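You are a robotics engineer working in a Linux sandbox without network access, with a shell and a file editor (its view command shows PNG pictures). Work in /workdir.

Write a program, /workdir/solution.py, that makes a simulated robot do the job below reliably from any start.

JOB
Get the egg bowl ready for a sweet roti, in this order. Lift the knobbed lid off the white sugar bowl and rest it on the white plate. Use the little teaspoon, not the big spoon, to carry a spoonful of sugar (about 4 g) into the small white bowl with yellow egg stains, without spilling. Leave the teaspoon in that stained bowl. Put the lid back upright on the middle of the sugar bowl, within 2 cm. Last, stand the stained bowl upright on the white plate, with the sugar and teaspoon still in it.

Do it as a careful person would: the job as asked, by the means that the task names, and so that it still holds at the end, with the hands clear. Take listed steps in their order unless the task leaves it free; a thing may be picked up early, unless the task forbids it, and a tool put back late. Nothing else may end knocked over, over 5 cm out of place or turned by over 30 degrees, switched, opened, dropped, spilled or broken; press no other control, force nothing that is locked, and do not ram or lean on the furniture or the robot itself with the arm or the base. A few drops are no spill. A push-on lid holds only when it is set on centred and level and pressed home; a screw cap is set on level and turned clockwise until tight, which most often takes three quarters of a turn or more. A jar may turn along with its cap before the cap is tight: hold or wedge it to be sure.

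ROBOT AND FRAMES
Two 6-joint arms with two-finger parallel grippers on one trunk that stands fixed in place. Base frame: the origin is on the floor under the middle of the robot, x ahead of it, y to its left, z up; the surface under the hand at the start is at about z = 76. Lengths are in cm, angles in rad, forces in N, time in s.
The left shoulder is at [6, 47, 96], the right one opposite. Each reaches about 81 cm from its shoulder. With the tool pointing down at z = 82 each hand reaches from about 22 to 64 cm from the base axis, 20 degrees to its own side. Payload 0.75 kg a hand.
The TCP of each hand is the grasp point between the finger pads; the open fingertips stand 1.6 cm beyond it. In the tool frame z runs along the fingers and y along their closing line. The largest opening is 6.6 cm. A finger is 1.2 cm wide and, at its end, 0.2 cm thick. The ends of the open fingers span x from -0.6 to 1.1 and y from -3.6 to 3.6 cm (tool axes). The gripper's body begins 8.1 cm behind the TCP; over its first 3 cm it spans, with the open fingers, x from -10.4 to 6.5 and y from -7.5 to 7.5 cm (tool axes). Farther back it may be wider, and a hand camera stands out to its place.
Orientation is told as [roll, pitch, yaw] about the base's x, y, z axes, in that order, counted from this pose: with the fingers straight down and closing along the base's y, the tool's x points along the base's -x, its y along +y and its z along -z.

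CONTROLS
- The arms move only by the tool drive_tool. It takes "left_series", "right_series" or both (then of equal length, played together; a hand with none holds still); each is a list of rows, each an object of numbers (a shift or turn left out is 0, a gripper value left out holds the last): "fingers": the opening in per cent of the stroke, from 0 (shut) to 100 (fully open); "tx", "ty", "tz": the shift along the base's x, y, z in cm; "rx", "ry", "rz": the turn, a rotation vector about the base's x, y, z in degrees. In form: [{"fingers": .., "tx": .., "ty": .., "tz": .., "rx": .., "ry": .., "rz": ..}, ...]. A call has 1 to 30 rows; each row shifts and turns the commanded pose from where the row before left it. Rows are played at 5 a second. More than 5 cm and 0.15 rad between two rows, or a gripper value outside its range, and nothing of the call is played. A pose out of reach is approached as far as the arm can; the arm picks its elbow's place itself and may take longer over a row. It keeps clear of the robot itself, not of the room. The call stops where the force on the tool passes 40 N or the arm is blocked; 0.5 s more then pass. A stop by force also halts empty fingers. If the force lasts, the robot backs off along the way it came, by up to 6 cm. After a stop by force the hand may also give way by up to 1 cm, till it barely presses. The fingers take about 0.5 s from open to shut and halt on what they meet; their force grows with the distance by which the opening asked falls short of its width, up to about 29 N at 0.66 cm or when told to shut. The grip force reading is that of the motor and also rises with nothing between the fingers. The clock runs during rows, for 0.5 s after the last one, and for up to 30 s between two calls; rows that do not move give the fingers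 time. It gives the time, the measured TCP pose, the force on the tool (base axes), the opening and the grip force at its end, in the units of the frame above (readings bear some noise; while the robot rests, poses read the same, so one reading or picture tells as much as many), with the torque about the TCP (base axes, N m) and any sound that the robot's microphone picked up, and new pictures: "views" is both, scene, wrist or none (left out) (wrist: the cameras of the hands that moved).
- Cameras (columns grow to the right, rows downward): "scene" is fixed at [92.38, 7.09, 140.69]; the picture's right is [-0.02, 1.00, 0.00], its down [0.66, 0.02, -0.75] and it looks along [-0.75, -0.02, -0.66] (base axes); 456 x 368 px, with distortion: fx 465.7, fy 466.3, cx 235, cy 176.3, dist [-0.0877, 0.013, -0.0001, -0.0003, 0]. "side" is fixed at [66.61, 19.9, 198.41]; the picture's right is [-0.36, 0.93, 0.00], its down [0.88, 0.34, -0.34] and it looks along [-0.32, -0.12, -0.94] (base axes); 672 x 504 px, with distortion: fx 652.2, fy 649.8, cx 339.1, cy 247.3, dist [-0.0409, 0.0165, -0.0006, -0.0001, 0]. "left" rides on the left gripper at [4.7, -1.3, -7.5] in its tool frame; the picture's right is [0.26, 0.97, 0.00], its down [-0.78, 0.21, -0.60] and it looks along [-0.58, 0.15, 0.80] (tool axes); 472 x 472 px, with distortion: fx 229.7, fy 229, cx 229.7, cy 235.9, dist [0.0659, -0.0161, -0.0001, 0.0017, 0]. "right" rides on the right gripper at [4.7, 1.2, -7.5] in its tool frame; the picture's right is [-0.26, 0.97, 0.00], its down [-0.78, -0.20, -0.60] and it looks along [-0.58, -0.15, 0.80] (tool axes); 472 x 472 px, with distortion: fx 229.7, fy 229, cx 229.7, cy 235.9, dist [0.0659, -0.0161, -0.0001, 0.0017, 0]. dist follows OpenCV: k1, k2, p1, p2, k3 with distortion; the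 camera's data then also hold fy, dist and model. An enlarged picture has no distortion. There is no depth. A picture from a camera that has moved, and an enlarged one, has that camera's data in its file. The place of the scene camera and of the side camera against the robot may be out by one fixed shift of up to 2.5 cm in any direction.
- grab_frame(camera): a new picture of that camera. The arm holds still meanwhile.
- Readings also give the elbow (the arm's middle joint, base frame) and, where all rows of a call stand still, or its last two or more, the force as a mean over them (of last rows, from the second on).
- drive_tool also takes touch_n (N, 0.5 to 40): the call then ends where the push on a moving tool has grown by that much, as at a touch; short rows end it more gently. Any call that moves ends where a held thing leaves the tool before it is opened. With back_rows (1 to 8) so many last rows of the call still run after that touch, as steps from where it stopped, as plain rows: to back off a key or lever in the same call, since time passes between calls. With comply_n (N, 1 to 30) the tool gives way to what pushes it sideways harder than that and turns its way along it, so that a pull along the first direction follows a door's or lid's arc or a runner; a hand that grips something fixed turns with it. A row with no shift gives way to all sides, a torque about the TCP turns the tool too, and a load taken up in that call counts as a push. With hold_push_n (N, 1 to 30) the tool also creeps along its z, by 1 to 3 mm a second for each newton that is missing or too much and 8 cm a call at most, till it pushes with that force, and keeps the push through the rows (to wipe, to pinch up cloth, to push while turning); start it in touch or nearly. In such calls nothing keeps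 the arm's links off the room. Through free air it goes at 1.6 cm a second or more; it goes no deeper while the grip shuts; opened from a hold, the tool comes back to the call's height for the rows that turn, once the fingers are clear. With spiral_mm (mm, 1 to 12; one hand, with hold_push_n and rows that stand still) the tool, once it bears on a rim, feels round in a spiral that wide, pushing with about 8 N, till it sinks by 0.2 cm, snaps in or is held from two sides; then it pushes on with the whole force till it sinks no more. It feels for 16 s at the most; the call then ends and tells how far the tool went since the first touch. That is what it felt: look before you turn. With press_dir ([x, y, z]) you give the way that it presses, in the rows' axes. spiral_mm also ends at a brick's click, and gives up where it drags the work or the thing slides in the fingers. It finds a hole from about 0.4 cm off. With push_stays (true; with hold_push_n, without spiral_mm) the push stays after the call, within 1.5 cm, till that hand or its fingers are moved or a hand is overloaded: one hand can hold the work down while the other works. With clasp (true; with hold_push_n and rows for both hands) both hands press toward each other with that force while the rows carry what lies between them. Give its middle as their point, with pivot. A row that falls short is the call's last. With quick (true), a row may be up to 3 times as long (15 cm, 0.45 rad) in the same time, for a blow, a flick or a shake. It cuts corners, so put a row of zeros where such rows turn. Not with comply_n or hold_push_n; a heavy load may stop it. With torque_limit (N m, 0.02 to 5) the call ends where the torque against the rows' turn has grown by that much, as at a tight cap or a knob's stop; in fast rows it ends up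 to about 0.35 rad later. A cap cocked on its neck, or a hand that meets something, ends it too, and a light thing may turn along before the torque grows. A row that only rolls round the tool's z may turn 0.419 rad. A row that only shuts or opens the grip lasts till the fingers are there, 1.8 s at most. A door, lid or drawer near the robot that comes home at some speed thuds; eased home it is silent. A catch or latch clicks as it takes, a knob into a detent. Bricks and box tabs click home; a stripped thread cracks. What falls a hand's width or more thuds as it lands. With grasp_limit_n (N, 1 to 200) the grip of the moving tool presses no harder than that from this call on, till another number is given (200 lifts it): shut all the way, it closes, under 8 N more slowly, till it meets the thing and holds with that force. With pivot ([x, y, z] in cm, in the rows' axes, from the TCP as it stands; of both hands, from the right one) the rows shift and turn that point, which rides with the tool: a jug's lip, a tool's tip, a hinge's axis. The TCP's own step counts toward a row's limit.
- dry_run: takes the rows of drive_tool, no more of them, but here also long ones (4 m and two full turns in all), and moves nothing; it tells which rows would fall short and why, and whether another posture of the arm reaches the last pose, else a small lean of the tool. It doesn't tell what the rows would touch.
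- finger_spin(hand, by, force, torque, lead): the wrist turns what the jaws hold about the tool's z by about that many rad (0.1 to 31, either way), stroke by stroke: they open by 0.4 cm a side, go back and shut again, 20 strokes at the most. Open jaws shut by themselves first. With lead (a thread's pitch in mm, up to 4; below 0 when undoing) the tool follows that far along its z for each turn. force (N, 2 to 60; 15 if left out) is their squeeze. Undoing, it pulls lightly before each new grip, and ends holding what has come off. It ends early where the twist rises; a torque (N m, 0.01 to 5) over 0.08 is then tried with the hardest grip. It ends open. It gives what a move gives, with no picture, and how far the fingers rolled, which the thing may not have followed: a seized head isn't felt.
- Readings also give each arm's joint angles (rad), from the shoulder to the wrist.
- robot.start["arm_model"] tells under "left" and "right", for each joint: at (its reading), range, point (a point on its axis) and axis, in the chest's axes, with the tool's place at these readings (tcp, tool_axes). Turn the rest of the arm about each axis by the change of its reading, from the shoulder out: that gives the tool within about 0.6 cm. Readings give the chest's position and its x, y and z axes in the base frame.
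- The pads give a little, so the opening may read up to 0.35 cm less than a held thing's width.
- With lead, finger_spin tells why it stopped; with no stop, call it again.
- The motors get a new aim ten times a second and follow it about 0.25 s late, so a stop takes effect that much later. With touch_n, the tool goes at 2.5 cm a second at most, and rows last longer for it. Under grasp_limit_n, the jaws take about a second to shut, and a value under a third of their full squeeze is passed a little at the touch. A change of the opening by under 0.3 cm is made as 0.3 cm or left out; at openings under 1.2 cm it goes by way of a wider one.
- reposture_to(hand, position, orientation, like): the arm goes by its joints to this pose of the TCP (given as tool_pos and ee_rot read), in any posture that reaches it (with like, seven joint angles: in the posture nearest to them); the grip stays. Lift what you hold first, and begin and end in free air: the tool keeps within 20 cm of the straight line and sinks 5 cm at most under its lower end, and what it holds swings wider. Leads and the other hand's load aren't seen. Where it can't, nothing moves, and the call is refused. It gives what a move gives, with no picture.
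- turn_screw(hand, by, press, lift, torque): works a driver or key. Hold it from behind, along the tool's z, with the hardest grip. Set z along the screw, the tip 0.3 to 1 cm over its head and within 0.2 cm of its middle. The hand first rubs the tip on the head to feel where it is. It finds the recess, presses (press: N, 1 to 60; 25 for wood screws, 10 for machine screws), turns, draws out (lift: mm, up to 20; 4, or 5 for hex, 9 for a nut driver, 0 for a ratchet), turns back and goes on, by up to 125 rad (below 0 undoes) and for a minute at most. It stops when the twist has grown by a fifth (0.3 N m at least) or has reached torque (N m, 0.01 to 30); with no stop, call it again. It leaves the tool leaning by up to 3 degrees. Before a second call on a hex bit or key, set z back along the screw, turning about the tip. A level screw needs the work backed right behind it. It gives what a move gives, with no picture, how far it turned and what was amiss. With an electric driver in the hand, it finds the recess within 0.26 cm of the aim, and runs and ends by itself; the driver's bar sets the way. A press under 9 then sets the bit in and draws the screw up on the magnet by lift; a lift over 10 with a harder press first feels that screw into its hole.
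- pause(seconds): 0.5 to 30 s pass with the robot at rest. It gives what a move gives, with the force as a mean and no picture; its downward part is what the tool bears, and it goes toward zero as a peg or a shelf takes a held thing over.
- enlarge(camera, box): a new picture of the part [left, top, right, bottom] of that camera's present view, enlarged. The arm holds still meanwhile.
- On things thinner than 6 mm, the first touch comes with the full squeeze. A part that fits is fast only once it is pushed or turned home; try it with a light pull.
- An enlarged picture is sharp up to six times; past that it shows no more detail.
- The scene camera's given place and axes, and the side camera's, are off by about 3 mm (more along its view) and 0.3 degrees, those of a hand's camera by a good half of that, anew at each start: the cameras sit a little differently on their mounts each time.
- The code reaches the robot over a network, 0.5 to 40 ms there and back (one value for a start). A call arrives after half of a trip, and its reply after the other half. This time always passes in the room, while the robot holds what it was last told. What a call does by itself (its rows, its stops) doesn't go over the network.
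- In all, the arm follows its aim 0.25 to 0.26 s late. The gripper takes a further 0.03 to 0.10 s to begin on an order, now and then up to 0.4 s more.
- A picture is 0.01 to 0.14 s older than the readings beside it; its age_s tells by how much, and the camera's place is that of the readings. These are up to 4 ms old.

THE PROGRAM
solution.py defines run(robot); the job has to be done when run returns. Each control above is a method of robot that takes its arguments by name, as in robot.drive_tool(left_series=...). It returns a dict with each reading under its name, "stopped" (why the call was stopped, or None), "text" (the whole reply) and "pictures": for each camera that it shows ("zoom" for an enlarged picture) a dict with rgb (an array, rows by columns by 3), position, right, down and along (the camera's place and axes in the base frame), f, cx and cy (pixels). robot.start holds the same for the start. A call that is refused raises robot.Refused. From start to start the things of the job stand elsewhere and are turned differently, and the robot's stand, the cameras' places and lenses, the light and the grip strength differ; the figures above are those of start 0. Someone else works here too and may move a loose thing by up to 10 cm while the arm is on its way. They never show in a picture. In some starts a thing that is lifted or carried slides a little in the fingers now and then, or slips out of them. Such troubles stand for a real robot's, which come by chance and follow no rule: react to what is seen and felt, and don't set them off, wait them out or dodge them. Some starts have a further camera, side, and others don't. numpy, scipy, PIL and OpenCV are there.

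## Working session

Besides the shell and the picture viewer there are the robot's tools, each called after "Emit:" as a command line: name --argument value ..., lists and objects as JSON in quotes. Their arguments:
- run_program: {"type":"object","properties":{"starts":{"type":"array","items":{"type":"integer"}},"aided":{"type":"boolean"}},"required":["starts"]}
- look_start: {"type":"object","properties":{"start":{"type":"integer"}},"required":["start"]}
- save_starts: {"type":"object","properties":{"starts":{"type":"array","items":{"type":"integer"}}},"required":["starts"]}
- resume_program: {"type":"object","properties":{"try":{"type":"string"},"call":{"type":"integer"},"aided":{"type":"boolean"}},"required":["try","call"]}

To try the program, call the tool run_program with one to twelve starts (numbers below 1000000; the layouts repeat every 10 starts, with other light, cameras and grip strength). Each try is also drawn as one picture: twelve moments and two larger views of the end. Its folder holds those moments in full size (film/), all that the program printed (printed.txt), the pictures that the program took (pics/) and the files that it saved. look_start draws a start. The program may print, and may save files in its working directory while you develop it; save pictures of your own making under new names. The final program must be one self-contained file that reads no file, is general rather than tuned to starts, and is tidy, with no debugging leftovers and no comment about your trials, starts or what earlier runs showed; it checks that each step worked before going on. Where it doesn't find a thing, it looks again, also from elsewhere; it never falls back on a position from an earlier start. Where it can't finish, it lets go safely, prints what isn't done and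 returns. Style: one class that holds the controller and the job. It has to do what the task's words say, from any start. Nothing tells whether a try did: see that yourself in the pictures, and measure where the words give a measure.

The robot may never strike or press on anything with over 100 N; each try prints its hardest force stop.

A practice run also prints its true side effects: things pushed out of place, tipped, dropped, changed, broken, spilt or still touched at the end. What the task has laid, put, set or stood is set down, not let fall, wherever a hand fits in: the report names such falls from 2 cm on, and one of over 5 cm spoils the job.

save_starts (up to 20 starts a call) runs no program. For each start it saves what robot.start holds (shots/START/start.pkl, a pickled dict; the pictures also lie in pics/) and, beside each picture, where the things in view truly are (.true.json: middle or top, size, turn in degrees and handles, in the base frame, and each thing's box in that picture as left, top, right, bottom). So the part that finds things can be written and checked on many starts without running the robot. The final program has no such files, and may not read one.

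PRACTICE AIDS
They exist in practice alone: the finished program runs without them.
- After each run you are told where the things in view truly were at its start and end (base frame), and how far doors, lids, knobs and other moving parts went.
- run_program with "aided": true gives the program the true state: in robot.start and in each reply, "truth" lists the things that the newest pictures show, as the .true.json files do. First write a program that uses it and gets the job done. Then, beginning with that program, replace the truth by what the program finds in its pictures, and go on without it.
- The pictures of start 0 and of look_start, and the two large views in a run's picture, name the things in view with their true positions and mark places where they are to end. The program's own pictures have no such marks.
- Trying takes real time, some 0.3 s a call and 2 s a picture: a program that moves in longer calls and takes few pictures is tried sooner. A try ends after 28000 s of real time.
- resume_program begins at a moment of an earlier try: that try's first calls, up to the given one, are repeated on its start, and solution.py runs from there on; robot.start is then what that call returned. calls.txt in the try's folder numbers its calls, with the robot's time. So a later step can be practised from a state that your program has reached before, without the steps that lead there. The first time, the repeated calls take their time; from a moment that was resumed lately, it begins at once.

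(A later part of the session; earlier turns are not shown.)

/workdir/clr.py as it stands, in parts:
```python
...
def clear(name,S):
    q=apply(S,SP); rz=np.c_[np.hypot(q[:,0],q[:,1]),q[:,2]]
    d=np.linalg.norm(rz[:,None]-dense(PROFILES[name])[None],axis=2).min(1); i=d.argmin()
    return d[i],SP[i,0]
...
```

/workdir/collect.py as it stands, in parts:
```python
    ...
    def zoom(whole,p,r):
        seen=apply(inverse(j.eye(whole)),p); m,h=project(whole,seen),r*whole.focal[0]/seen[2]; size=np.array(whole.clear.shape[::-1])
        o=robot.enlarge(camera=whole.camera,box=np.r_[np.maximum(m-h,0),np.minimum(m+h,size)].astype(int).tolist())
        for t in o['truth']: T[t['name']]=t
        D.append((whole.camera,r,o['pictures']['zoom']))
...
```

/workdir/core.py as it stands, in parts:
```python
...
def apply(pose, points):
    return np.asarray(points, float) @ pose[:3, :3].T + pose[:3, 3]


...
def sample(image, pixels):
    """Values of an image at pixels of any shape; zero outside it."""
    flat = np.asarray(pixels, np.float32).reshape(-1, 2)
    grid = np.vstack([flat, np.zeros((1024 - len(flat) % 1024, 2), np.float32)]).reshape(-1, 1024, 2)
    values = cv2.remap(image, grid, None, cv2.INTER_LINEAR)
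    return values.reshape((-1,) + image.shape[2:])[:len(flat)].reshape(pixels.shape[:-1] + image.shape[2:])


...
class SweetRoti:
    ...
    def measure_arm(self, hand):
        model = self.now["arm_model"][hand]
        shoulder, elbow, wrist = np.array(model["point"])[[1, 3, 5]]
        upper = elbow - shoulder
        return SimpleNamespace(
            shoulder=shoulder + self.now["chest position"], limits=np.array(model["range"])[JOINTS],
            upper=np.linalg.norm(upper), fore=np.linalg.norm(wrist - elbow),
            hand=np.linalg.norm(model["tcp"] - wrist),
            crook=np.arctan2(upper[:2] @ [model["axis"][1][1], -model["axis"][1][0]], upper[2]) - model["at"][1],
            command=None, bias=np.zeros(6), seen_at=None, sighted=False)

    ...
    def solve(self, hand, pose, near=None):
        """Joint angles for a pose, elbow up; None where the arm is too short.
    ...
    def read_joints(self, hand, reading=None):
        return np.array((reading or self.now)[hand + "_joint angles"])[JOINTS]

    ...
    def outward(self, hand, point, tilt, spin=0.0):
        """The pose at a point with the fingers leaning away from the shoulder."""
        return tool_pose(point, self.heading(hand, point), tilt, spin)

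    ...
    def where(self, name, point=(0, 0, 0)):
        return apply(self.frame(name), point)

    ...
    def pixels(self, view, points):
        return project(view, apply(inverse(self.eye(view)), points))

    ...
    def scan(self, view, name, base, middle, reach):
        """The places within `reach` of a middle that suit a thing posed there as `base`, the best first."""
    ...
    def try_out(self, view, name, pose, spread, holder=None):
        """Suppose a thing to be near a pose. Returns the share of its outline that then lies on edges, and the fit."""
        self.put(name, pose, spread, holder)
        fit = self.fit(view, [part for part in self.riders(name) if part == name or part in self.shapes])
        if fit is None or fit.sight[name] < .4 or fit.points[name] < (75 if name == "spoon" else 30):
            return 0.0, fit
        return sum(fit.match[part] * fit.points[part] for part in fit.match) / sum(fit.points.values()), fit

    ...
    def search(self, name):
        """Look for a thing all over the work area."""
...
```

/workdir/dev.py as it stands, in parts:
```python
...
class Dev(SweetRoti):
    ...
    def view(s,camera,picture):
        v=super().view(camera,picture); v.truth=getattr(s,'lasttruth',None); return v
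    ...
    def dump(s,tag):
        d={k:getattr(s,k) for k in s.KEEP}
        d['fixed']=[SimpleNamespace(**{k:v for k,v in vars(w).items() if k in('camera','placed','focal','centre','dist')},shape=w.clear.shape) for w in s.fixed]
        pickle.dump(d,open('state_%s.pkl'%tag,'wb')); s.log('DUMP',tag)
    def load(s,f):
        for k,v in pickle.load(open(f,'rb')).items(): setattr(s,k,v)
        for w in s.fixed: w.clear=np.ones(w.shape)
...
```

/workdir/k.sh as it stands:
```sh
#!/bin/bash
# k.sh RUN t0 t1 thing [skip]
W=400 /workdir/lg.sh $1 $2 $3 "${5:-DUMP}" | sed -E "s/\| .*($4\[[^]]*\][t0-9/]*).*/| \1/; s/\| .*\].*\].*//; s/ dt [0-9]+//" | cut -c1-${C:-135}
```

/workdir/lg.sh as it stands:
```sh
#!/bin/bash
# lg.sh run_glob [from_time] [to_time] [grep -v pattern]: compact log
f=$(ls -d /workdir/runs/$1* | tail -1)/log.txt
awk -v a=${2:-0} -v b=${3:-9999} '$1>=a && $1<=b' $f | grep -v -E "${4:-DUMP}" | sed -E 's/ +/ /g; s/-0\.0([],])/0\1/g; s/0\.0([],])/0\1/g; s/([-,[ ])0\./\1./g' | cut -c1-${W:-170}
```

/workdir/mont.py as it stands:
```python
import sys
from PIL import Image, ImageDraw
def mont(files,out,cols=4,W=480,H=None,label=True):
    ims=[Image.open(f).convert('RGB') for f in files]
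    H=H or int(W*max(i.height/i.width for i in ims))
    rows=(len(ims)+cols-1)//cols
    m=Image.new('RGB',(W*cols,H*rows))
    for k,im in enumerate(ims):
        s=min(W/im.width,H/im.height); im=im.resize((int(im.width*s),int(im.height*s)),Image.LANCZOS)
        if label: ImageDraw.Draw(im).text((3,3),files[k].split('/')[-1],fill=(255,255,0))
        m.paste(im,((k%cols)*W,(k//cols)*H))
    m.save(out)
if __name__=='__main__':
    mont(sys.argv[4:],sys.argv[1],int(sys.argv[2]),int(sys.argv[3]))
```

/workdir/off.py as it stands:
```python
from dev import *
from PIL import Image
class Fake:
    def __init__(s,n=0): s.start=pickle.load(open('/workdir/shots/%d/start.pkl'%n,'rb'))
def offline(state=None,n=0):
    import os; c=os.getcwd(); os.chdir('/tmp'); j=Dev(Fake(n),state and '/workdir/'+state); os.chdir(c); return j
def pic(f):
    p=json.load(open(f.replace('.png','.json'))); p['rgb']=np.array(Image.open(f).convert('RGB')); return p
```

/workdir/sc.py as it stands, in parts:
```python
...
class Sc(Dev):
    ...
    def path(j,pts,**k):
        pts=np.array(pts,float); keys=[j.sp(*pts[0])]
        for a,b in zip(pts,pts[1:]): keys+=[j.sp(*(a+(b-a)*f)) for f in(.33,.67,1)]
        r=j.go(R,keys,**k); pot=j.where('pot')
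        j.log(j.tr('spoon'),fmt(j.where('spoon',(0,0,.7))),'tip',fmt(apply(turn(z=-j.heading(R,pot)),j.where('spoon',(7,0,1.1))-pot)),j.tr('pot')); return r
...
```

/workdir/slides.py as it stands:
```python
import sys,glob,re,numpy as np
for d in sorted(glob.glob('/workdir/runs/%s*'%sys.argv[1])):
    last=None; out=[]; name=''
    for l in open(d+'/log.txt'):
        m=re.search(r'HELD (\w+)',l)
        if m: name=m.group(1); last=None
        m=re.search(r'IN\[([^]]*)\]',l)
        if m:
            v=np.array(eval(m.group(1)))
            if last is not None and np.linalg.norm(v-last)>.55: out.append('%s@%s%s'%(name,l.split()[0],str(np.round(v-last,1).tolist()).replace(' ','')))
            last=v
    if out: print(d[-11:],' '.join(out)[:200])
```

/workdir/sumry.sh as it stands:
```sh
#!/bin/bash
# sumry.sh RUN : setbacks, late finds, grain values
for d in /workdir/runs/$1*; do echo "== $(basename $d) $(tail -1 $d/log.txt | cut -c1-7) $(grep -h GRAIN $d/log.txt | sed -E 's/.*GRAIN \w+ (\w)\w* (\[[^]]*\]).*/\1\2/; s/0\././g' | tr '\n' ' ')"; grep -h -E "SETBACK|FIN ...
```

Emit:
run_program --starts '[65,67,68,69,70,71,72,74,75,77]' --aided true

```text
start 65: the program ran to its end; ended at 253 s after 192 calls; force stops 0; side effects: none; picture: runs/035_start65/film.png
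truly, at the start (base frame, cm): sugar bowl lid middle [43.0, -10.0, 83.6], turned 90.0 degrees; used plate middle [39.5, 32.4, 77.0], turned -36.0 degrees; teaspoon middle [33.3, 8.3, 76.7], turned 85.0 degrees; sugar bowl middle [43.0, -10.0, 79.2], turned 90.0 degrees; small white bowl middle [49.0, 3.1, 79.1], turned 90.0 degrees; steel spoon middle [55.4, -3.8, 76.7], turned 27.0 degrees; eggshell chip middle [52.0, 11.6, 76.2], turned 90.0 degrees; square steel pan middle [66.0, 12.4, 81.0], turned 56.0 degrees; big-blistered roti middle [62.3, -28.2, 80.4]; dough ball middle [39.5, 54.2, 78.1]; dough ball middle [47.9, 54.5, 78.1]
truly, at the end (base frame, cm): sugar bowl lid middle [43.0, -10.0, 83.6], turned 91.0 degrees; used plate middle [39.5, 32.4, 77.0], turned -36.0 degrees; teaspoon middle [42.8, 30.2, 81.6], turned 141.0 degrees; sugar bowl middle [43.0, -10.0, 79.2], turned 90.0 degrees; small white bowl middle [39.6, 32.2, 79.7], turned 113.0 degrees; dough ball middle [39.5, 54.2, 78.1]; gas knob middle [29.3, -44.2, 66.0], turned to 0.0 degrees (shut 0.0, open 150.0); dough ball middle [47.9, 54.5, 78.1]; dough ball middle [39.2, 62.6, 78.1]; dough tray middle [43.5, 63.0, 76.9], turned 92.0 degrees; dough ball middle [47.6, 63.0, 78.1]; dark-freckled roti middle [61.8, -44.7, 80.3]; dough ball middle [38.9, 71.2, 78.1]; big-blistered roti middle [62.3, -28.2, 80.4]
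truly, parts that move: gas knob turns from 0 (shut) to 150 (open) degrees: 0 at the start, 0 to 0 on the way, 0 at the end

start 67: the program ran to its end; ended at 365 s after 268 calls; force stops 0; side effects: none; picture: runs/035_start67/film.png
truly, at the start (base frame, cm): sugar bowl lid middle [43.0, -15.0, 83.6], turned 90.0 degrees; used plate middle [40.0, 20.4, 77.0], turned -175.0 degrees; teaspoon middle [33.2, -2.1, 76.7], turned 125.0 degrees; sugar bowl middle [43.0, -15.0, 79.2], turned 90.0 degrees; small white bowl middle [49.0, -1.9, 79.1], turned 90.0 degrees; steel spoon middle [55.4, -8.8, 76.7], turned 27.0 degrees; eggshell chip middle [52.0, 6.6, 76.2], turned 90.0 degrees; big-blistered roti middle [62.3, -33.2, 80.4]; square steel pan middle [66.0, 7.4, 81.0], turned 56.0 degrees; dough ball middle [39.5, 49.1, 78.1]
truly, at the end (base frame, cm): sugar bowl lid middle [43.0, -15.1, 83.6], turned 91.0 degrees; used plate middle [40.0, 20.4, 77.0], turned -175.0 degrees; teaspoon middle [42.8, 17.7, 81.5], turned 124.0 degrees; sugar bowl middle [43.0, -15.0, 79.2], turned 90.0 degrees; small white bowl middle [40.1, 20.2, 79.7], turned 103.0 degrees; dough ball middle [39.5, 49.1, 78.1]; dough ball middle [39.2, 57.6, 78.1]; dough ball middle [47.9, 49.5, 78.1]; dough tray middle [43.5, 58.0, 76.9], turned 92.0 degrees; gas knob middle [29.3, -49.3, 66.0], turned to 0.0 degrees (shut 0.0, open 150.0); dough ball middle [47.6, 58.0, 78.1]; dough ball middle [39.0, 66.2, 78.1]; dough ball middle [47.4, 66.6, 78.1]; big-blistered roti middle [62.3, -33.2, 80.4]; dark-freckled roti middle [61.7, -49.7, 80.3]
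truly, parts that move: gas knob turns from 0 (shut) to 150 (open) degrees: 0 at the start, 0 to 0 on the way, 0 at the end

start 68: the program ran to its end; ended at 107 s after 79 calls; force stops 0; side effects: none; picture: runs/035_start68/film.png
truly, at the start (base frame, cm): sugar bowl lid middle [43.0, -15.0, 83.6], turned 90.0 degrees; used plate middle [40.7, 16.3, 77.0], turned -5.0 degrees; teaspoon middle [32.2, -8.3, 76.7], turned -60.0 degrees; sugar bowl middle [43.0, -15.0, 79.2], turned 90.0 degrees; small white bowl middle [49.0, -1.9, 79.1], turned 90.0 degrees; steel spoon middle [55.4, -8.8, 76.7], turned 27.0 degrees; eggshell chip middle [52.0, 6.6, 76.2], turned 90.0 degrees; big-blistered roti middle [62.3, -33.2, 80.4]; square steel pan middle [66.0, 7.4, 81.0], turned 56.0 degrees
truly, at the end (base frame, cm): sugar bowl lid middle [40.8, 16.1, 78.4], turned 107.0 degrees; used plate middle [40.7, 16.3, 77.0], turned -5.0 degrees; teaspoon middle [32.2, -8.3, 76.7], turned -60.0 degrees; sugar bowl middle [43.0, -15.0, 79.2], turned 90.0 degrees; small white bowl middle [49.0, -1.9, 79.1], turned 90.0 degrees; dough ball middle [39.5, 49.1, 78.1]; dough ball middle [47.9, 49.5, 78.1]; dough tray middle [43.5, 58.0, 76.9], turned 92.0 degrees; gas knob middle [29.3, -49.3, 66.0], turned to 0.0 degrees (shut 0.0, open 150.0); big-blistered roti middle [62.3, -33.2, 80.4]; dark-freckled roti middle [61.7, -49.7, 80.3]
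truly, parts that move: gas knob turns from 0 (shut) to 150 (open) degrees: 0 at the start, 0 to 0 on the way, 0 at the end

start 69: the program ran to its end; ended at 295 s after 208 calls; force stops 0; side effects: none; picture: runs/035_start69/film.png
truly, at the start (base frame, cm): sugar bowl lid middle [43.0, -15.0, 83.6], turned 90.0 degrees; used plate middle [36.8, 21.5, 77.0], turned -95.0 degrees; teaspoon middle [33.6, -1.9, 76.7], turned 121.0 degrees; sugar bowl middle [43.0, -15.0, 79.2], turned 90.0 degrees; small white bowl middle [49.0, -1.9, 79.1], turned 90.0 degrees; steel spoon middle [55.4, -8.8, 76.7], turned 27.0 degrees; eggshell chip middle [52.0, 6.6, 76.2], turned 90.0 degrees; big-blistered roti middle [62.3, -33.2, 80.4]; square steel pan middle [66.0, 7.4, 81.0], turned 56.0 degrees
truly, at the end (base frame, cm): sugar bowl lid middle [43.0, -15.0, 83.6], turned 86.0 degrees; used plate middle [36.8, 21.5, 77.0], turned -95.0 degrees; teaspoon middle [39.5, 18.8, 81.5], turned 135.0 degrees; sugar bowl middle [43.0, -15.0, 79.2], turned 90.0 degrees; small white bowl middle [37.1, 21.4, 79.7], turned 100.0 degrees; dough ball middle [39.5, 49.1, 78.1]; dough ball middle [39.2, 57.6, 78.1]; dough ball middle [47.9, 49.5, 78.1]; dough tray middle [43.5, 58.0, 76.9], turned 92.0 degrees; gas knob middle [29.3, -49.3, 66.0], turned to 0.0 degrees (shut 0.0, open 150.0); dough ball middle [47.6, 58.0, 78.1]; dough ball middle [39.0, 66.2, 78.1]; dough ball middle [47.4, 66.6, 78.1]; big-blistered roti middle [62.3, -33.2, 80.4]; dark-freckled roti middle [61.7, -49.7, 80.3]
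truly, parts that move: gas knob turns from 0 (shut) to 150 (open) degrees: 0 at the start, 0 to 0 on the way, 0 at the end

start 70: the program ran to its end; ended at 263 s after 194 calls; force stops 0; side effects: none; picture: runs/035_start70/film.png
truly, at the start (base frame, cm): sugar bowl lid middle [43.0, -15.0, 83.6], turned 90.0 degrees; used plate middle [38.9, 25.7, 77.0], turned 125.0 degrees; teaspoon middle [35.0, 0.5, 76.7], turned 59.0 degrees; sugar bowl middle [43.0, -15.0, 79.2], turned 90.0 degrees; small white bowl middle [49.0, -1.9, 79.1], turned 90.0 degrees; steel spoon middle [55.4, -8.8, 76.7], turned 27.0 degrees; eggshell chip middle [52.0, 6.6, 76.2], turned 90.0 degrees; big-blistered roti middle [62.3, -33.2, 80.4]; square steel pan middle [66.0, 7.4, 81.0], turned 56.0 degrees
truly, at the end (base frame, cm): sugar bowl lid middle [43.1, -14.9, 83.6], turned 85.0 degrees; used plate middle [38.9, 25.7, 77.0], turned 125.0 degrees; teaspoon middle [41.8, 23.5, 81.4], turned 139.0 degrees; sugar bowl middle [43.0, -15.0, 79.2], turned 90.0 degrees; small white bowl middle [39.2, 25.5, 79.7], turned 106.0 degrees; dough ball middle [39.5, 49.1, 78.1]; dough ball middle [39.2, 57.6, 78.1]; dough ball middle [47.9, 49.5, 78.1]; dough tray middle [43.5, 58.0, 76.9], turned 92.0 degrees; gas knob middle [29.3, -49.3, 66.0], turned to 0.0 degrees (shut 0.0, open 150.0); dough ball middle [47.6, 58.0, 78.1]; dough ball middle [39.0, 66.2, 78.1]; big-blistered roti middle [62.3, -33.2, 80.4]; dough ball middle [47.4, 66.6, 78.1]; dark-freckled roti middle [61.7, -49.7, 80.3]
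truly, parts that move: gas knob turns from 0 (shut) to 150 (open) degrees: 0 at the start, 0 to 0 on the way, 0 at the end

start 71: the program ran to its end; ended at 256 s after 187 calls; force stops 0; side effects: none; picture: runs/035_start71/film.png
truly, at the start (base frame, cm): sugar bowl lid middle [48.0, -10.0, 83.6], turned 90.0 degrees; used plate middle [45.2, 27.2, 77.0], turned 10.0 degrees; teaspoon middle [38.1, -0.5, 76.7], turned 75.0 degrees; sugar bowl middle [48.0, -10.0, 79.2], turned 90.0 degrees; small white bowl middle [54.0, 3.1, 79.1], turned 90.0 degrees; eggshell chip middle [57.0, 11.6, 76.2], turned 90.0 degrees
truly, at the end (base frame, cm): sugar bowl lid middle [48.1, -10.0, 83.6], turned 86.0 degrees; used plate middle [45.2, 27.2, 77.0], turned 10.0 degrees; teaspoon middle [48.5, 24.4, 81.7], turned 130.0 degrees; sugar bowl middle [48.1, -10.0, 79.2], turned 89.0 degrees; small white bowl middle [45.5, 27.1, 79.7], turned 107.0 degrees; dough ball middle [44.5, 54.1, 78.1]; gas knob middle [34.3, -44.3, 66.0], turned to 0.0 degrees (shut 0.0, open 150.0); dough ball middle [44.2, 62.6, 78.1]; dough ball middle [52.9, 54.5, 78.1]; dough tray middle [48.5, 63.0, 76.9], turned 92.0 degrees; dough ball middle [52.6, 63.0, 78.1]
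truly, parts that move: gas knob turns from 0 (shut) to 150 (open) degrees: 0 at the start, 0 to 0 on the way, 0 at the end

start 72: the program ran to its end; ended at 261 s after 194 calls; force stops 0; side effects: none; picture: runs/035_start72/film.png
truly, at the start (base frame, cm): sugar bowl lid middle [43.0, -15.0, 83.6], turned 90.0 degrees; used plate middle [36.1, 25.2, 77.0], turned -77.0 degrees; teaspoon middle [33.5, -11.4, 76.7], turned 86.0 degrees; sugar bowl middle [43.0, -15.0, 79.2], turned 90.0 degrees; small white bowl middle [49.0, -1.9, 79.1], turned 90.0 degrees; eggshell chip middle [52.0, 6.6, 76.2], turned 90.0 degrees; steel spoon middle [55.4, -8.8, 76.7], turned 27.0 degrees; square steel pan middle [66.0, 7.4, 81.0], turned 56.0 degrees; big-blistered roti middle [62.3, -33.2, 80.4]; dough ball middle [39.5, 49.1, 78.1]
truly, at the end (base frame, cm): sugar bowl lid middle [43.1, -14.9, 83.6], turned 90.0 degrees; used plate middle [36.1, 25.2, 77.0], turned -77.0 degrees; teaspoon middle [38.8, 23.0, 81.5], turned 138.0 degrees; sugar bowl middle [43.0, -15.0, 79.2], turned 90.0 degrees; small white bowl middle [36.2, 25.1, 79.7], turned 103.0 degrees; dough ball middle [39.5, 49.1, 78.1]; dough ball middle [39.2, 57.6, 78.1]; dough ball middle [47.9, 49.5, 78.1]; dough tray middle [43.5, 58.0, 76.9], turned 92.0 degrees; gas knob middle [29.3, -49.3, 66.0], turned to 0.0 degrees (shut 0.0, open 150.0); dough ball middle [47.6, 58.0, 78.1]; dough ball middle [39.0, 66.2, 78.1]; big-blistered roti middle [62.3, -33.2, 80.4]; dough ball middle [47.4, 66.6, 78.1]; dark-freckled roti middle [61.7, -49.7, 80.3]
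truly, parts that move: gas knob turns from 0 (shut) to 150 (open) degrees: 0 at the start, 0 to 0 on the way, 0 at the end

start 74: the program ran to its end; ended at 312 s after 231 calls; force stops 0; side effects: none; picture: runs/035_start74/film.png
truly, at the start (base frame, cm): sugar bowl lid middle [43.0, -20.0, 83.6], turned 90.0 degrees; used plate middle [35.1, 12.2, 77.0], turned -92.0 degrees; teaspoon middle [34.7, -15.9, 76.7], turned -94.0 degrees; sugar bowl middle [43.0, -20.0, 79.2], turned 90.0 degrees; small white bowl middle [49.0, -6.9, 79.1], turned 90.0 degrees; eggshell chip middle [52.0, 1.6, 76.2], turned 90.0 degrees; square steel pan middle [66.0, 2.4, 81.0], turned 56.0 degrees; steel spoon middle [55.4, -13.8, 76.7], turned 27.0 degrees; big-blistered roti middle [62.3, -38.2, 80.4]; dough ball middle [39.5, 44.1, 78.1]; dough ball middle [47.9, 44.5, 78.1]
truly, at the end (base frame, cm): sugar bowl lid middle [43.1, -20.1, 83.6], turned 81.0 degrees; used plate middle [35.1, 12.2, 77.0], turned -92.0 degrees; teaspoon middle [38.1, 11.7, 81.4], turned 156.0 degrees; sugar bowl middle [43.0, -20.1, 79.2], turned 90.0 degrees; small white bowl middle [34.9, 12.5, 79.7], turned 149.0 degrees; dough ball middle [39.5, 44.1, 78.1]; dough ball middle [39.2, 52.6, 78.1]; dough ball middle [47.9, 44.5, 78.1]; dough tray middle [43.5, 53.0, 76.9], turned 92.0 degrees; dough ball middle [39.0, 61.2, 78.1]; dough ball middle [47.6, 53.0, 78.1]; gas knob middle [29.3, -54.3, 66.0], turned to 0.0 degrees (shut 0.0, open 150.0); dough ball middle [47.4, 61.6, 78.1]; big-blistered roti middle [62.3, -38.2, 80.4]
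truly, parts that move: gas knob turns from 0 (shut) to 150 (open) degrees: 0 at the start, 0 to 0 on the way, 0 at the end

start 75: the program ran to its end; ended at 257 s after 191 calls; force stops 0; side effects: none; picture: runs/035_start75/film.png
truly, at the start (base frame, cm): sugar bowl lid middle [43.0, -10.0, 83.6], turned 90.0 degrees; used plate middle [39.5, 32.4, 77.0], turned -36.0 degrees; teaspoon middle [33.3, 8.3, 76.7], turned 85.0 degrees; sugar bowl middle [43.0, -10.0, 79.2], turned 90.0 degrees; small white bowl middle [49.0, 3.1, 79.1], turned 90.0 degrees; steel spoon middle [55.4, -3.8, 76.7], turned 27.0 degrees; eggshell chip middle [52.0, 11.6, 76.2], turned 90.0 degrees; big-blistered roti middle [62.3, -28.2, 80.4]; square steel pan middle [66.0, 12.4, 81.0], turned 56.0 degrees
truly, at the end (base frame, cm): sugar bowl lid middle [43.1, -10.1, 83.6], turned 90.0 degrees; used plate middle [39.5, 32.4, 77.0], turned -36.0 degrees; teaspoon middle [42.9, 31.6, 81.4], turned 158.0 degrees; sugar bowl middle [43.0, -10.0, 79.2], turned 90.0 degrees; small white bowl middle [39.6, 32.2, 79.7], turned 112.0 degrees; dough ball middle [39.5, 54.2, 78.1]; gas knob middle [29.3, -44.2, 66.0], turned to 0.0 degrees (shut 0.0, open 150.0); dough ball middle [47.9, 54.5, 78.1]; dough ball middle [39.2, 62.6, 78.1]; dough tray middle [43.5, 63.0, 76.9], turned 92.0 degrees; dough ball middle [47.6, 63.0, 78.1]; dough ball middle [38.9, 71.2, 78.1]; dark-freckled roti middle [61.8, -44.7, 80.3]; big-blistered roti middle [62.3, -28.2, 80.4]
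truly, parts that move: gas knob turns from 0 (shut) to 150 (open) degrees: 0 at the start, 0 to 0 on the way, 0 at the end

start 77: the program ran to its end; ended at 348 s after 253 calls; force stops 0; side effects: none; picture: runs/035_start77/film.png
truly, at the start (base frame, cm): sugar bowl lid middle [43.0, -15.0, 83.6], turned 90.0 degrees; used plate middle [40.0, 20.4, 77.0], turned -175.0 degrees; teaspoon middle [33.2, -2.1, 76.7], turned 125.0 degrees; sugar bowl middle [43.0, -15.0, 79.2], turned 90.0 degrees; small white bowl middle [49.0, -1.9, 79.1], turned 90.0 degrees; eggshell chip middle [52.0, 6.6, 76.2], turned 90.0 degrees; steel spoon middle [55.4, -8.8, 76.7], turned 27.0 degrees; square steel pan middle [66.0, 7.4, 81.0], turned 56.0 degrees; dough ball middle [39.5, 49.1, 78.1]; big-blistered roti middle [62.3, -33.2, 80.4]
truly, at the end (base frame, cm): sugar bowl lid middle [43.0, -15.0, 83.6], turned 90.0 degrees; used plate middle [40.0, 20.4, 77.0], turned -175.0 degrees; teaspoon middle [43.1, 17.3, 81.5], turned 129.0 degrees; sugar bowl middle [43.0, -15.0, 79.2], turned 90.0 degrees; small white bowl middle [40.4, 19.8, 79.7], turned 101.0 degrees; dough ball middle [39.5, 49.1, 78.1]; dough ball middle [39.2, 57.6, 78.1]; dough ball middle [47.9, 49.5, 78.1]; dough tray middle [43.5, 58.0, 76.9], turned 92.0 degrees; gas knob middle [29.3, -49.3, 66.0], turned to 0.0 degrees (shut 0.0, open 150.0); dough ball middle [47.6, 58.0, 78.1]; dough ball middle [39.0, 66.2, 78.1]; big-blistered roti middle [62.3, -33.2, 80.4]; dough ball middle [47.4, 66.6, 78.1]; dark-freckled roti middle [61.7, -49.7, 80.3]
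truly, parts that move: gas knob turns from 0 (shut) to 150 (open) degrees: 0 at the start, 0 to 0 on the way, 0 at the end
```

```bash
cd /workdir && N=5 ./sumry.sh 035; python3 slides.py 035; ./k.sh 035_start68 60 110 spoon "DUMP| go |grip" | head -12
```

```text
== 035_start65  250.0  p[.021] s[.128,.116] s[.144,.115] b[.017,.006] 
 153.7 FIND 50 scene spoon True .37/1.0 .22/1.0 .29/1.0 .35/1.0 .61/1.0 [52.1,-.2,80.8] bowl
 244.2 FIND 81 scene spoon False .26/1.0 .25/1.0 .26/1.0 .31/1.0 
 250.0 FIND 88 scene spoon False .22/1.0 .23/1.0 .24/1.0 .32/1.0 
 250.0 FIND 94 scene spoon False .27/1.0 .24/1.0 .25/1.0 .33/1.0 
== 035_start67  363.6  p[.017,.017] s[.098,.134] s[.099,.13] b[.003,.013] 
 139.5 SETBACK take_spoon the right arm was stopped: stopped in row 9 (right hand): the held thing left the tool; the commanded po
 161.5 SETBACK pick the teaspoon is not where it was
== 035_start68  106.8  
 62.7 SETBACK turn_spoon there is no room to turn the teaspoon round
 80.1 SETBACK turn_spoon there is no room to turn the teaspoon round
 86.8 SETBACK turn_spoon there is no room to turn the teaspoon round
 93.4 SETBACK turn_spoon there is no room to turn the teaspoon round
 100.0 SETBACK turn_spoon there is no room to turn the teaspoon round
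== 035_start69  294.0  p[.015] s[.123,.141] s[.112,.142] b[.006,.018] 
== 035_start70  260.1  p[.014,.014] s[.131,.126] s[.132,.14] b[.003,.001] 
 254.2 FIND 79 scene spoon False .31/0.9 .28/1.0 .29/1.0 .22/1.0 
 260.1 FIND 86 scene spoon False .31/0.9 .26/1.0 .27/0.9 .21/1.0 
 260.1 FIND 92 scene spoon False .29/0.9 .25/1.0 .20/1.0 .25/1.0 
== 035_start71  253.1  p[.015,.016] s[.112,.131] s[.116,.123] b[.011,.009] 
 247.3 FIND 79 scene spoon False .22/1.0 .22/1.0 .49/1.0 .36/1.0 
 253.1 FIND 86 scene spoon False .23/1.0 .23/1.0 .45/1.0 .47/1.0 
 253.1 FIND 92 scene spoon False .23/1.0 .24/1.0 .47/1.0 .43/1.0 
== 035_start72  260.4  p[.018,.014] s[.11,.142] s[.104,.141] b[.003,.005] 
 157.6 FIND 50 scene spoon True .19/1.0 .19/1.0 .32/1.0 .25/1.0 .62/1.0 [52.2,-4.5,80.7] bowl
== 035_start74  310.3  p[.018,.025] s[.107,.108] s[.105,.13] b[.004,.025] 
 196.8 SETBACK set_down the right arm was stopped: stopped in row 7 (right hand): the held thing left the tool; the commanded pose
 292.4 FIND 90 scene spoon False .44/1.0 .44/0.9 .29/1.0 .31/1.0 
 310.3 FIND 98 scene spoon False .43/1.0 .45/1.0 .46/1.0 .28/1.0 
== 035_start75  255.9  p[.016] s[.118,.105] s[.133,.111] b[.011,.003] 
== 035_start77  347.1  p[.017,.025] s[.124,.136] s[.13,.139] b[.009,.009] 
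 101.1 SETBACK turn_spoon the right arm was stopped: stopped in row 14 (right hand): the held thing left the tool; the commanded p
035_start65 spoon@123.0[-0.1,-0.7,-0.1] spoon@140.8[0.6,0.9,0.0] lid@191.6[0.2,0.6,0.2]
035_start67 spoon@207.7[0.8,-0.4,0.1] spoon@231.5[0.0,1.0,0.2] spoon@248.2[-0.3,-0.8,-0.2] spoon@255.9[0.6,0.2,-0.1]
035_start69 lid@48.7[0.1,0.7,0.2] spoon@103.2[-0.0,-1.0,0.3] spoon@185.4[-0.2,0.9,-0.1] lid@236.3[-0.2,-1.0,-0.1] bowl@275.3[-0.2,0.2,0.5]
035_start70 spoon@108.1[0.0,-0.6,0.0] spoon@150.3[-0.5,-0.3,0.0] lid@199.7[0.0,0.7,0.0] bowl@238.9[0.1,0.3,0.6]
035_start71 spoon@101.6[0.1,-0.9,-0.2] spoon@129.8[0.2,0.8,0.2] spoon@148.5[-0.9,-0.3,-0.1]
035_start72 spoon@144.5[-0.1,1.0,0.0]
035_start74 spoon@90.5[1.1,-1.4,0.3] spoon@128.5[1.4,0.4,0.0] spoon@151.9[0.3,0.8,0.4] spoon@167.3[-0.6,0.7,-0.4] spoon@173.0[0.8,-0.4,-0.1] bowl@275.9[0.2,-1.2,0.3]
035_start75 lid@46.3[-0.2,-0.6,-0.1] spoon@123.7[0.2,-0.8,-0.1] spoon@142.5[0.6,0.9,-0.1] lid@195.1[0.1,0.7,0.2] bowl@235.5[0.2,0.3,0.6]
035_start77 spoon@208.6[0.0,0.8,0.3] spoon@226.3[-0.7,-0.9,0.0] bowl@322.0[-0.1,0.2,0.9]
 62.7 obs 21 left bowl .75/88 lid .79/72 pot .63/52 plate .73/42 -spoon .30/10 st 1.2 n1 | spoon[22.5,-1.1,0]t2/0
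 62.7 obs 22 scene bowl .94/43 lid .88/100 plate .98/60 st 1.2 n1 | spoon[22.5,-1.1,0]t2/0
 62.7 obs 23 scene bowl .95/43 lid .90/100 plate .98/60 st .4 n1 | spoon[22.5,-1.1,0]t2/0
 62.7 obs 24 scene bowl .92/106 lid .90/99 pot .86/169 plate .97/60 spoon .63/140 st 1.9 n2 | spoon[24.0,-.4,-.1]t9/0
 62.7 > add_sugar
 62.7 obs 25 scene bowl .93/106 pot .82/158 spoon .53/140 st .8 n1 | spoon[24.0,-.4,-.1]t12/0
 62.7 > take_spoon
 62.7 obs 26 scene bowl .93/105 pot .84/159 spoon .53/140 st .5 n1 | spoon[24.0,-.4,-.1]t13/0
 62.7 > turn_spoon
 62.7 SETBACK turn_spoon there is no room to turn the teaspoon round
 62.7 PRINT Setback: there is no room to turn the teaspoon round.
 62.7 > regroup
```

```bash
cd /workdir && W=150 ./lg.sh 035_start68 0 20 "DUMP| go |grip" | head -24 | sed -E 's/\|.*//'; ls runs/035_start68/o0{0,1}*spoon*; python3 mont.py /tmp/m.png 3 500 runs/035_start68/o0{0,1}*find_spoon.jpg runs/035_start68/o024_scene.jpg
```

```text
 11.5 obs 1 scene 
 11.5 FIND 2 scene bowl True .94/1.0 .49/1.0 .49/1.0 .50/1.0 [48.7,-1.8,76.0] None
 11.5 obs 3 scene bowl .98/106 st .2 n1 
 11.5 FIND 4 scene pot True .90/1.0 .48/1.0 .33/1.0 .47/1.0 [42.6,-15.1,76.0] None
 11.5 obs 5 scene bowl .98/106 lid .87/101 pot .90/86 st .7 n1 
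 11.5 FIND 6 scene plate True .99/1.0 .29/1.0 .36/1.0 .99/1.0 [40.4,16.3,76.0] None
 11.5 obs 7 scene bowl .90/106 lid .85/80 pot .85/58 plate 1.00/38 st .8 n1 
 11.5 teaspoon True .79+0.54 [32.1,-8.9,76.0]
 11.5 teaspoon True .74+0.54 [31.9,-8.0,76.0]
 11.5 teaspoon False .65+0.50 [51.9,-10.9,76.0]
 11.5 teaspoon True .63+0.63 [52.1,-10.3,76.0]
 11.5 FIND 8 scene spoon True .54/1.0 .45/1.0 .46/1.0 .54/1.0 .45/1.0 .35/1.0 .50/0.9 .63/0.7 .49/0.7 .40/0.8 [55.0,-8.8,76.0] None
 11.5 obs 9 side bowl .98/75 lid .80/92 pot .74/140 spoon .50/140 st 1.9 n2 
 11.5 obs 10 scene bowl .91/105 lid .84/101 pot .85/88 plate .99/72 spoon .49/140 st .3 n1 
 11.5 > move lid plate
 11.5 obs 11 scene bowl .96/40 plate .98/72 st .4 n1 
 11.5 obs 12 scene bowl .91/106 lid .87/101 pot .84/89 spoon .70/85 st .4 n1 
 11.5 > pick left lid [.91] .0
 11.5 > sight_in left
runs/035_start68/o008_find_spoon.jpgls: cannot access 'runs/035_start68/o01*spoon*': No such file or directory
Traceback (most recent call last):
  File "/workdir/mont.py", line 14, in <module>
    mont(sys.argv[4:],sys.argv[1],int(sys.argv[2]),int(sys.argv[3]))
    ~~~~^^^^^^^^^^^^^^^^^^^^^^^^^^^^^^^^^^^^^^^^^^^^^^^^^^^^^^^^^^^^
  File "/workdir/mont.py", line 4, in mont
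    ims=[Image.open(f).convert('RGB') for f in files]
         ~~~~~~~~~~^^^
FileNotFoundError: [Errno 2] No such file or directory: 'runs/035_start68/o01*find_spoon.jpg'
```

View /tmp/m.png

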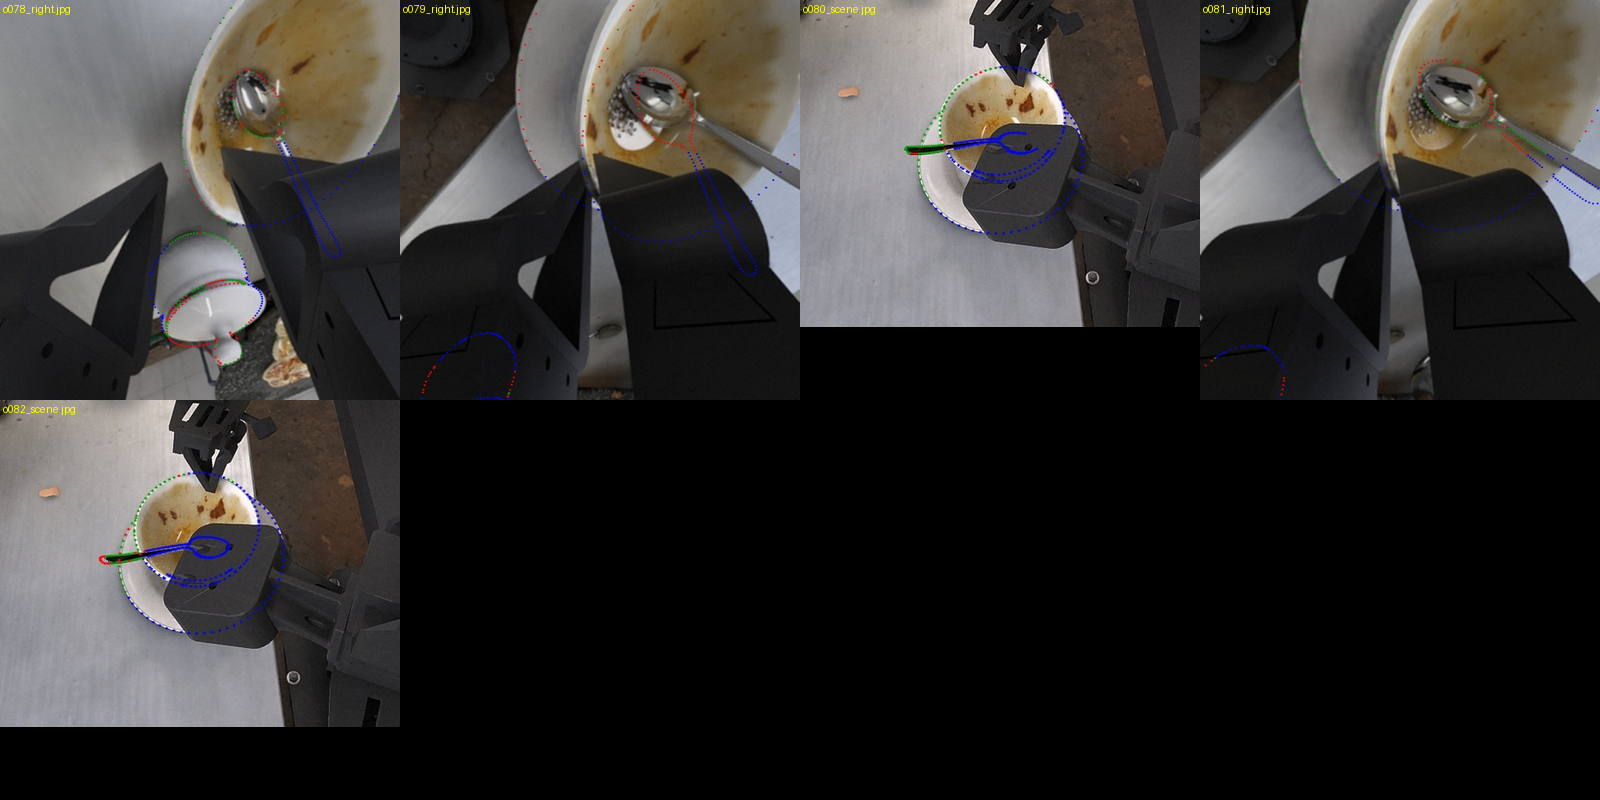

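```bash
cd /workdir && python3 mont.py /tmp/m.png 3 450 runs/035_start68/o008_find_spoon.jpg runs/035_start68/o009_side.jpg runs/035_start68/o024_scene.jpg; ls t*.py spoonviews.pkl; cat t9.py | head -40
```

```text
spoonviews.pkl
t1.py
t10.py
t11.py
t2.py
t3.py
t4.py
t5.py
t6.py
t7.py
t8.py
t9.py
tab.py
trial.py
from dev import *
import sys
D=pickle.load(open('runs/019_start6/grip.pkl','rb'))
BOX=eval(sys.argv[1]) if len(sys.argv)>1 else [(-10.4,6.5,-7.5,7.5,-11.1,-8.1)]
ims=[]
for cam,placed,f,c,im,T in D:
    if cam!=(sys.argv[2] if len(sys.argv)>2 else 'scene'): continue
    im=(255*(im[...,::-1]/255.)**.55).astype(np.uint8); v=SimpleNamespace(focal=f,centre=c,dist=np.zeros(5)); E=inverse(shift(0,0,-2.0)@placed)@T
    for k,(x0,x1,y0,y1,z0,z1) in enumerate(BOX):
        P=np.array(list(product((x0,x1),(y0,y1),(z0,z1)))); px=project(v,apply(E,P)).round().astype(int)
        for a in range(8):
            for b in (1,2,4):
                if not a&b: cv2.line(im,tuple(px[a]),tuple(px[a|b]),[(0,0,255),(0,200,0),(255,0,0),(0,200,255),(255,0,255),(255,255,0)][k%6],1,cv2.LINE_AA)
    px=project(v,apply(E,[(0,0,0),(3,0,0)])).round().astype(int); cv2.arrowedLine(im,tuple(px[0]),tuple(px[1]),(0,0,255),2)
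    s=480/max(im.shape[:2]); im=cv2.resize(im,None,fx=s,fy=s,interpolation=cv2.INTER_AREA); o=np.zeros((480,480,3),np.uint8); o[:im.shape[0],:im.shape[1]]=im; ims.append(o)
while len(ims)%4: ims.append(ims[0]*0)
cv2.imwrite('pics/a.png',np.vstack([np.hstack(ims[i:i+4]) for i in range(0,len(ims),4)]))
print([d[0] for d in D])
```

View /tmp/m.png

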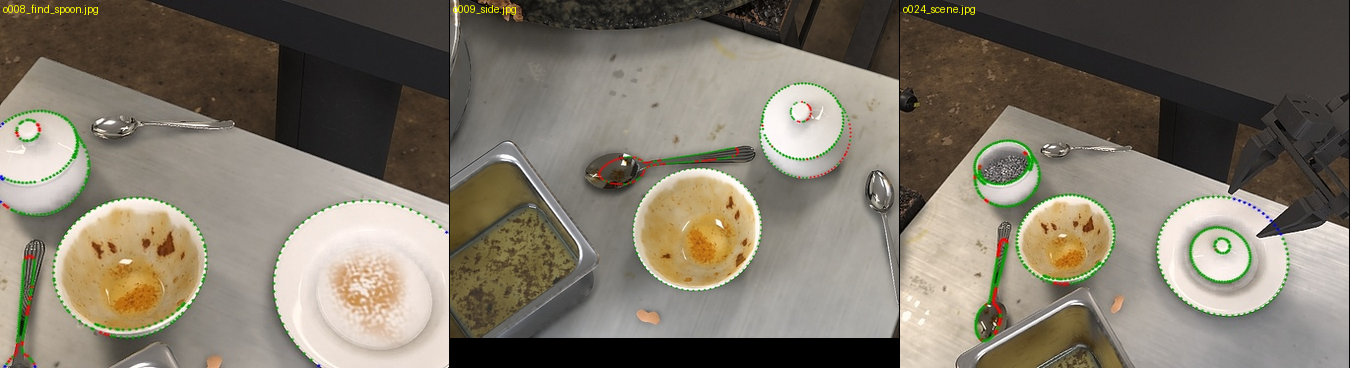

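```bash
cd /workdir && grep -l spoonviews *.py; cat t8.py | head -40; cat collect.py | head -40; python3 -c "
import pickle
d=pickle.load(open('spoonviews.pkl','rb')); print(type(d),len(d)); x=d[0] if isinstance(d,list) else next(iter(d.items())); print([type(y) for y in x])"
```

```text
fitp.py
from off import *
import glob
np.set_printoptions(precision=2,suppress=True,linewidth=150)
for n in (1,7,0,5,2):
    fs=sorted(glob.glob('runs/018_start%d/state_*pour.pkl'%n))
    j=offline(fs[0],n)
    held=j.things['spoon'].pose@nudge(j.mean[SLOTS['spoon']]); 
    j.in_hand=lambda h:held
    b=j.where('bowl'); hd=j.heading('right',b)
    j.joints=lambda h:j.solve('right',j.level('right',held,0,SPOON_TIP,b+apply(turn(z=hd),(2.3,0,9))))
    keys,(h,roll)=j.plan_pour()
    print(n,'bowl',b,'swing %.2f roll %d'%(h-hd,roll),'limits',j.arms['right'].limits.T if n==1 else '', 'off',j.offsets('right'))
    lay=[spoon_pose(b,h,.7,z,44,roll)@inverse(held) for z in (2.3,1.3)]
    for k in [j.joints('right')]+keys[::3]+[j.solve('right',p,keys[-1]) for p in lay]: print('   ',k,'%.2f'%j.room('right',k))
from dev import *
def run(robot):
    j=Dev(robot); D=[]
    for h in HANDS: j.park(h)
    T={t['name']:t for t in robot.start['truth']}
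    def zoom(whole,p,r):
        seen=apply(inverse(j.eye(whole)),p); m,h=project(whole,seen),r*whole.focal[0]/seen[2]; size=np.array(whole.clear.shape[::-1])
        o=robot.enlarge(camera=whole.camera,box=np.r_[np.maximum(m-h,0),np.minimum(m+h,size)].astype(int).tolist())
        for t in o['truth']: T[t['name']]=t
        D.append((whole.camera,r,o['pictures']['zoom']))
    for w in j.fixed: zoom(w,WORK_MIDDLE,36)
    for w in j.fixed:
        if 'teaspoon' in T: zoom(w,np.array(T['teaspoon']['centre']),17)
    for h in HANDS:
        q=j.lookout(h,WORK_MIDDLE+[-3,-10 if h=='right' else 0,0])
        if q is not None:
            j.travel(h,q); o=robot.grab_frame(camera=h); D.append((h,{k:v for k,v in j.now.items() if k!='pictures'},o['pictures'][h])); j.park(h)
            for t in o['truth']: T[t['name']]=t
    pickle.dump((D,T),open('data.pkl','wb'))
<class 'list'> 6
[<class 'vis.Cam'>, <class 'dict'>]
```

```bash
cd /workdir && cat > t12.py <<'E'
from off import *
import glob,re,os
POT={1:(48,-10),4:(43,-20),5:(43,-10)}
TEA={0:(35,.5),1:(38.1,-.5),2:(33.5,-11.4),3:(32.7,-1.9),4:(34.7,-15.9),5:(33.3,8.3),6:(32.3,-.3),7:(33.2,-2.1),8:(32.2,-8.3),9:(33.6,-1.9)}
runs={}
for d in sorted(glob.glob('runs/0[23]*_start*')):
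    if os.path.exists(d+'/state_01move.pkl') and os.path.exists(d+'/pics/000_scene.json'): runs[int(d.split('start')[1])]=d
part=int(sys.argv[1]); out=[]
for n,d in list(runs.items())[part::2]:
    j=offline(d+'/state_01move.pkl'); 
    for h in HANDS: j.now[h+'_joint angles']=np.insert(j.solve(h,j.outward(h,np.array([25,-38*MIRROR[h][0],102]),0)),2,0)
    del j.things['spoon']
    pot=np.array(POT.get(n%10,(43,-15))); off=j.where('pot')[:2]-pot
    places={'big':np.r_[pot+[12.4,6.2]+off,76],'tea':np.r_[TEA[n%10]+off,76]}
    sp=json.load(open(d+'/pics/000_scene.json'))['position']
    log=open(d+'/log.txt').read(); t0=float(re.search(r'([\d.]+) +DUMP 02',log).group(1))
    last=max(int(l.split()[0]) for l in open(d+'/calls.txt') if l[0].isdigit() and float(l.split()[1])<=t0+.3)
    done=set()
    for f in sorted(glob.glob(d+'/pics/*zoom.png')):
        k=int(os.path.basename(f)[:3])
        p=pic(f); cam='scene' if np.linalg.norm(np.subtract(p['position'],sp))<1 else 'side'
        v=None
        for which,c in places.items():
            if which=='tea' and k>last+2: continue
            v=v or j.view(cam,p); size=np.array(v.clear.shape[::-1]); px=j.pixels(v,c); scale=v.focal[0]/np.linalg.norm(j.eye(v)[:3,3]-c)
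            key=(which,cam,round(scale/2),tuple(np.round(px/size*3)))
            if (px<0).any() or (px>size).any() or key in done or scale<5 or sum(q[0]==which for q in done)>3: continue
            done.add(key); mean,cov=j.mean.copy(),j.cov.copy()
            for score,place in j.scan(v,'spoon',np.eye(4),c,4)[:3]:
                match,fit=j.try_out(v,'spoon',place,2*LYING+[0,.1,0,0,0,0])
                if match<.4: continue
                bigs=j.scan(v,'spoon',BIG_SPOON,place[:3,3],3)[:2]
                bm=[j.try_out(v,'spoon',b,[.6,.4,.01,0,0,.05]) for _,b in bigs]
                ends=j.pixels(v,apply(place,[(-10,0,0),(10,0,1)]))
                out.append(dict(n=n,f=f,cam=cam,which=which,scale=scale,score=score,match=match,sight=fit.sight['spoon'],bscore=bigs[0][0],bmatch=max(b[0] for b in bm),
                                whole=bool((sample(v.clear,ends)>.99).all()),off=np.linalg.norm(place[:3,3]-c),place=place))
            j.things.pop('spoon',0); j.mean,j.cov=mean,cov
    pickle.dump(out,open('tea%d.pkl'%part,'wb'))
E
(OMP_NUM_THREADS=1 timeout 570 python3 t12.py 0 & OMP_NUM_THREADS=1 timeout 570 python3 t12.py 1 ; wait) 2>&1 | tail -5; python3 -c "
import pickle
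o=pickle.load(open('tea0.pkl','rb'))+pickle.load(open('tea1.pkl','rb')); print(len(o),len({x['n'] for x in o}))"
```

```text
513 36
```

```bash
cd /workdir && cat > t13.py <<'E'
import pickle,numpy as np,cv2
o=pickle.load(open('tea0.pkl','rb'))+pickle.load(open('tea1.pkl','rb'))
def plot(fx,fy,rx,ry,title):
    im=np.full((440,440,3),255,np.uint8)
    P=lambda x,y:(int((x-rx[0])/(rx[1]-rx[0])*440),int(440-(y-ry[0])/(ry[1]-ry[0])*440))
    for g in np.arange(-1,2.01,.1):
        cv2.line(im,P(g,ry[0]),P(g,ry[1]),(0,0,0) if abs(g)<.01 else (225,225,225)); cv2.line(im,P(rx[0],g),P(rx[1],g),(0,0,0) if abs(g)<.01 else (225,225,225))
    for x in o:
        good=x['which']=='tea' and x['off']<1.2
        c=(0,150,0) if good else (0,0,255) if x['which']=='big' else (255,150,0)
        cv2.circle(im,P(fx(x),fy(x)),3,c,-1 if x['whole'] and x['sight']>.9 else 1)
    cv2.putText(im,title+str((rx,ry)),(4,14),0,.42,(0,0,0)); return im
cv2.imwrite('/tmp/m.png',np.hstack([plot(lambda x:x['score'],lambda x:x['match'],(.2,1.1),(.3,.9),'score,match'),
 plot(lambda x:x['score']-x['bscore'],lambda x:x['match']-x['bmatch'],(-.4,.5),(-.4,.5),'dscore,dmatch'),
 plot(lambda x:x['score']+x['match'],lambda x:x['score']-x['bscore']+x['match']-x['bmatch'],(.7,1.9),(-.6,.8),'sum,dsum')]))
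E
python3 t13.py
```

```text
(no output)
```

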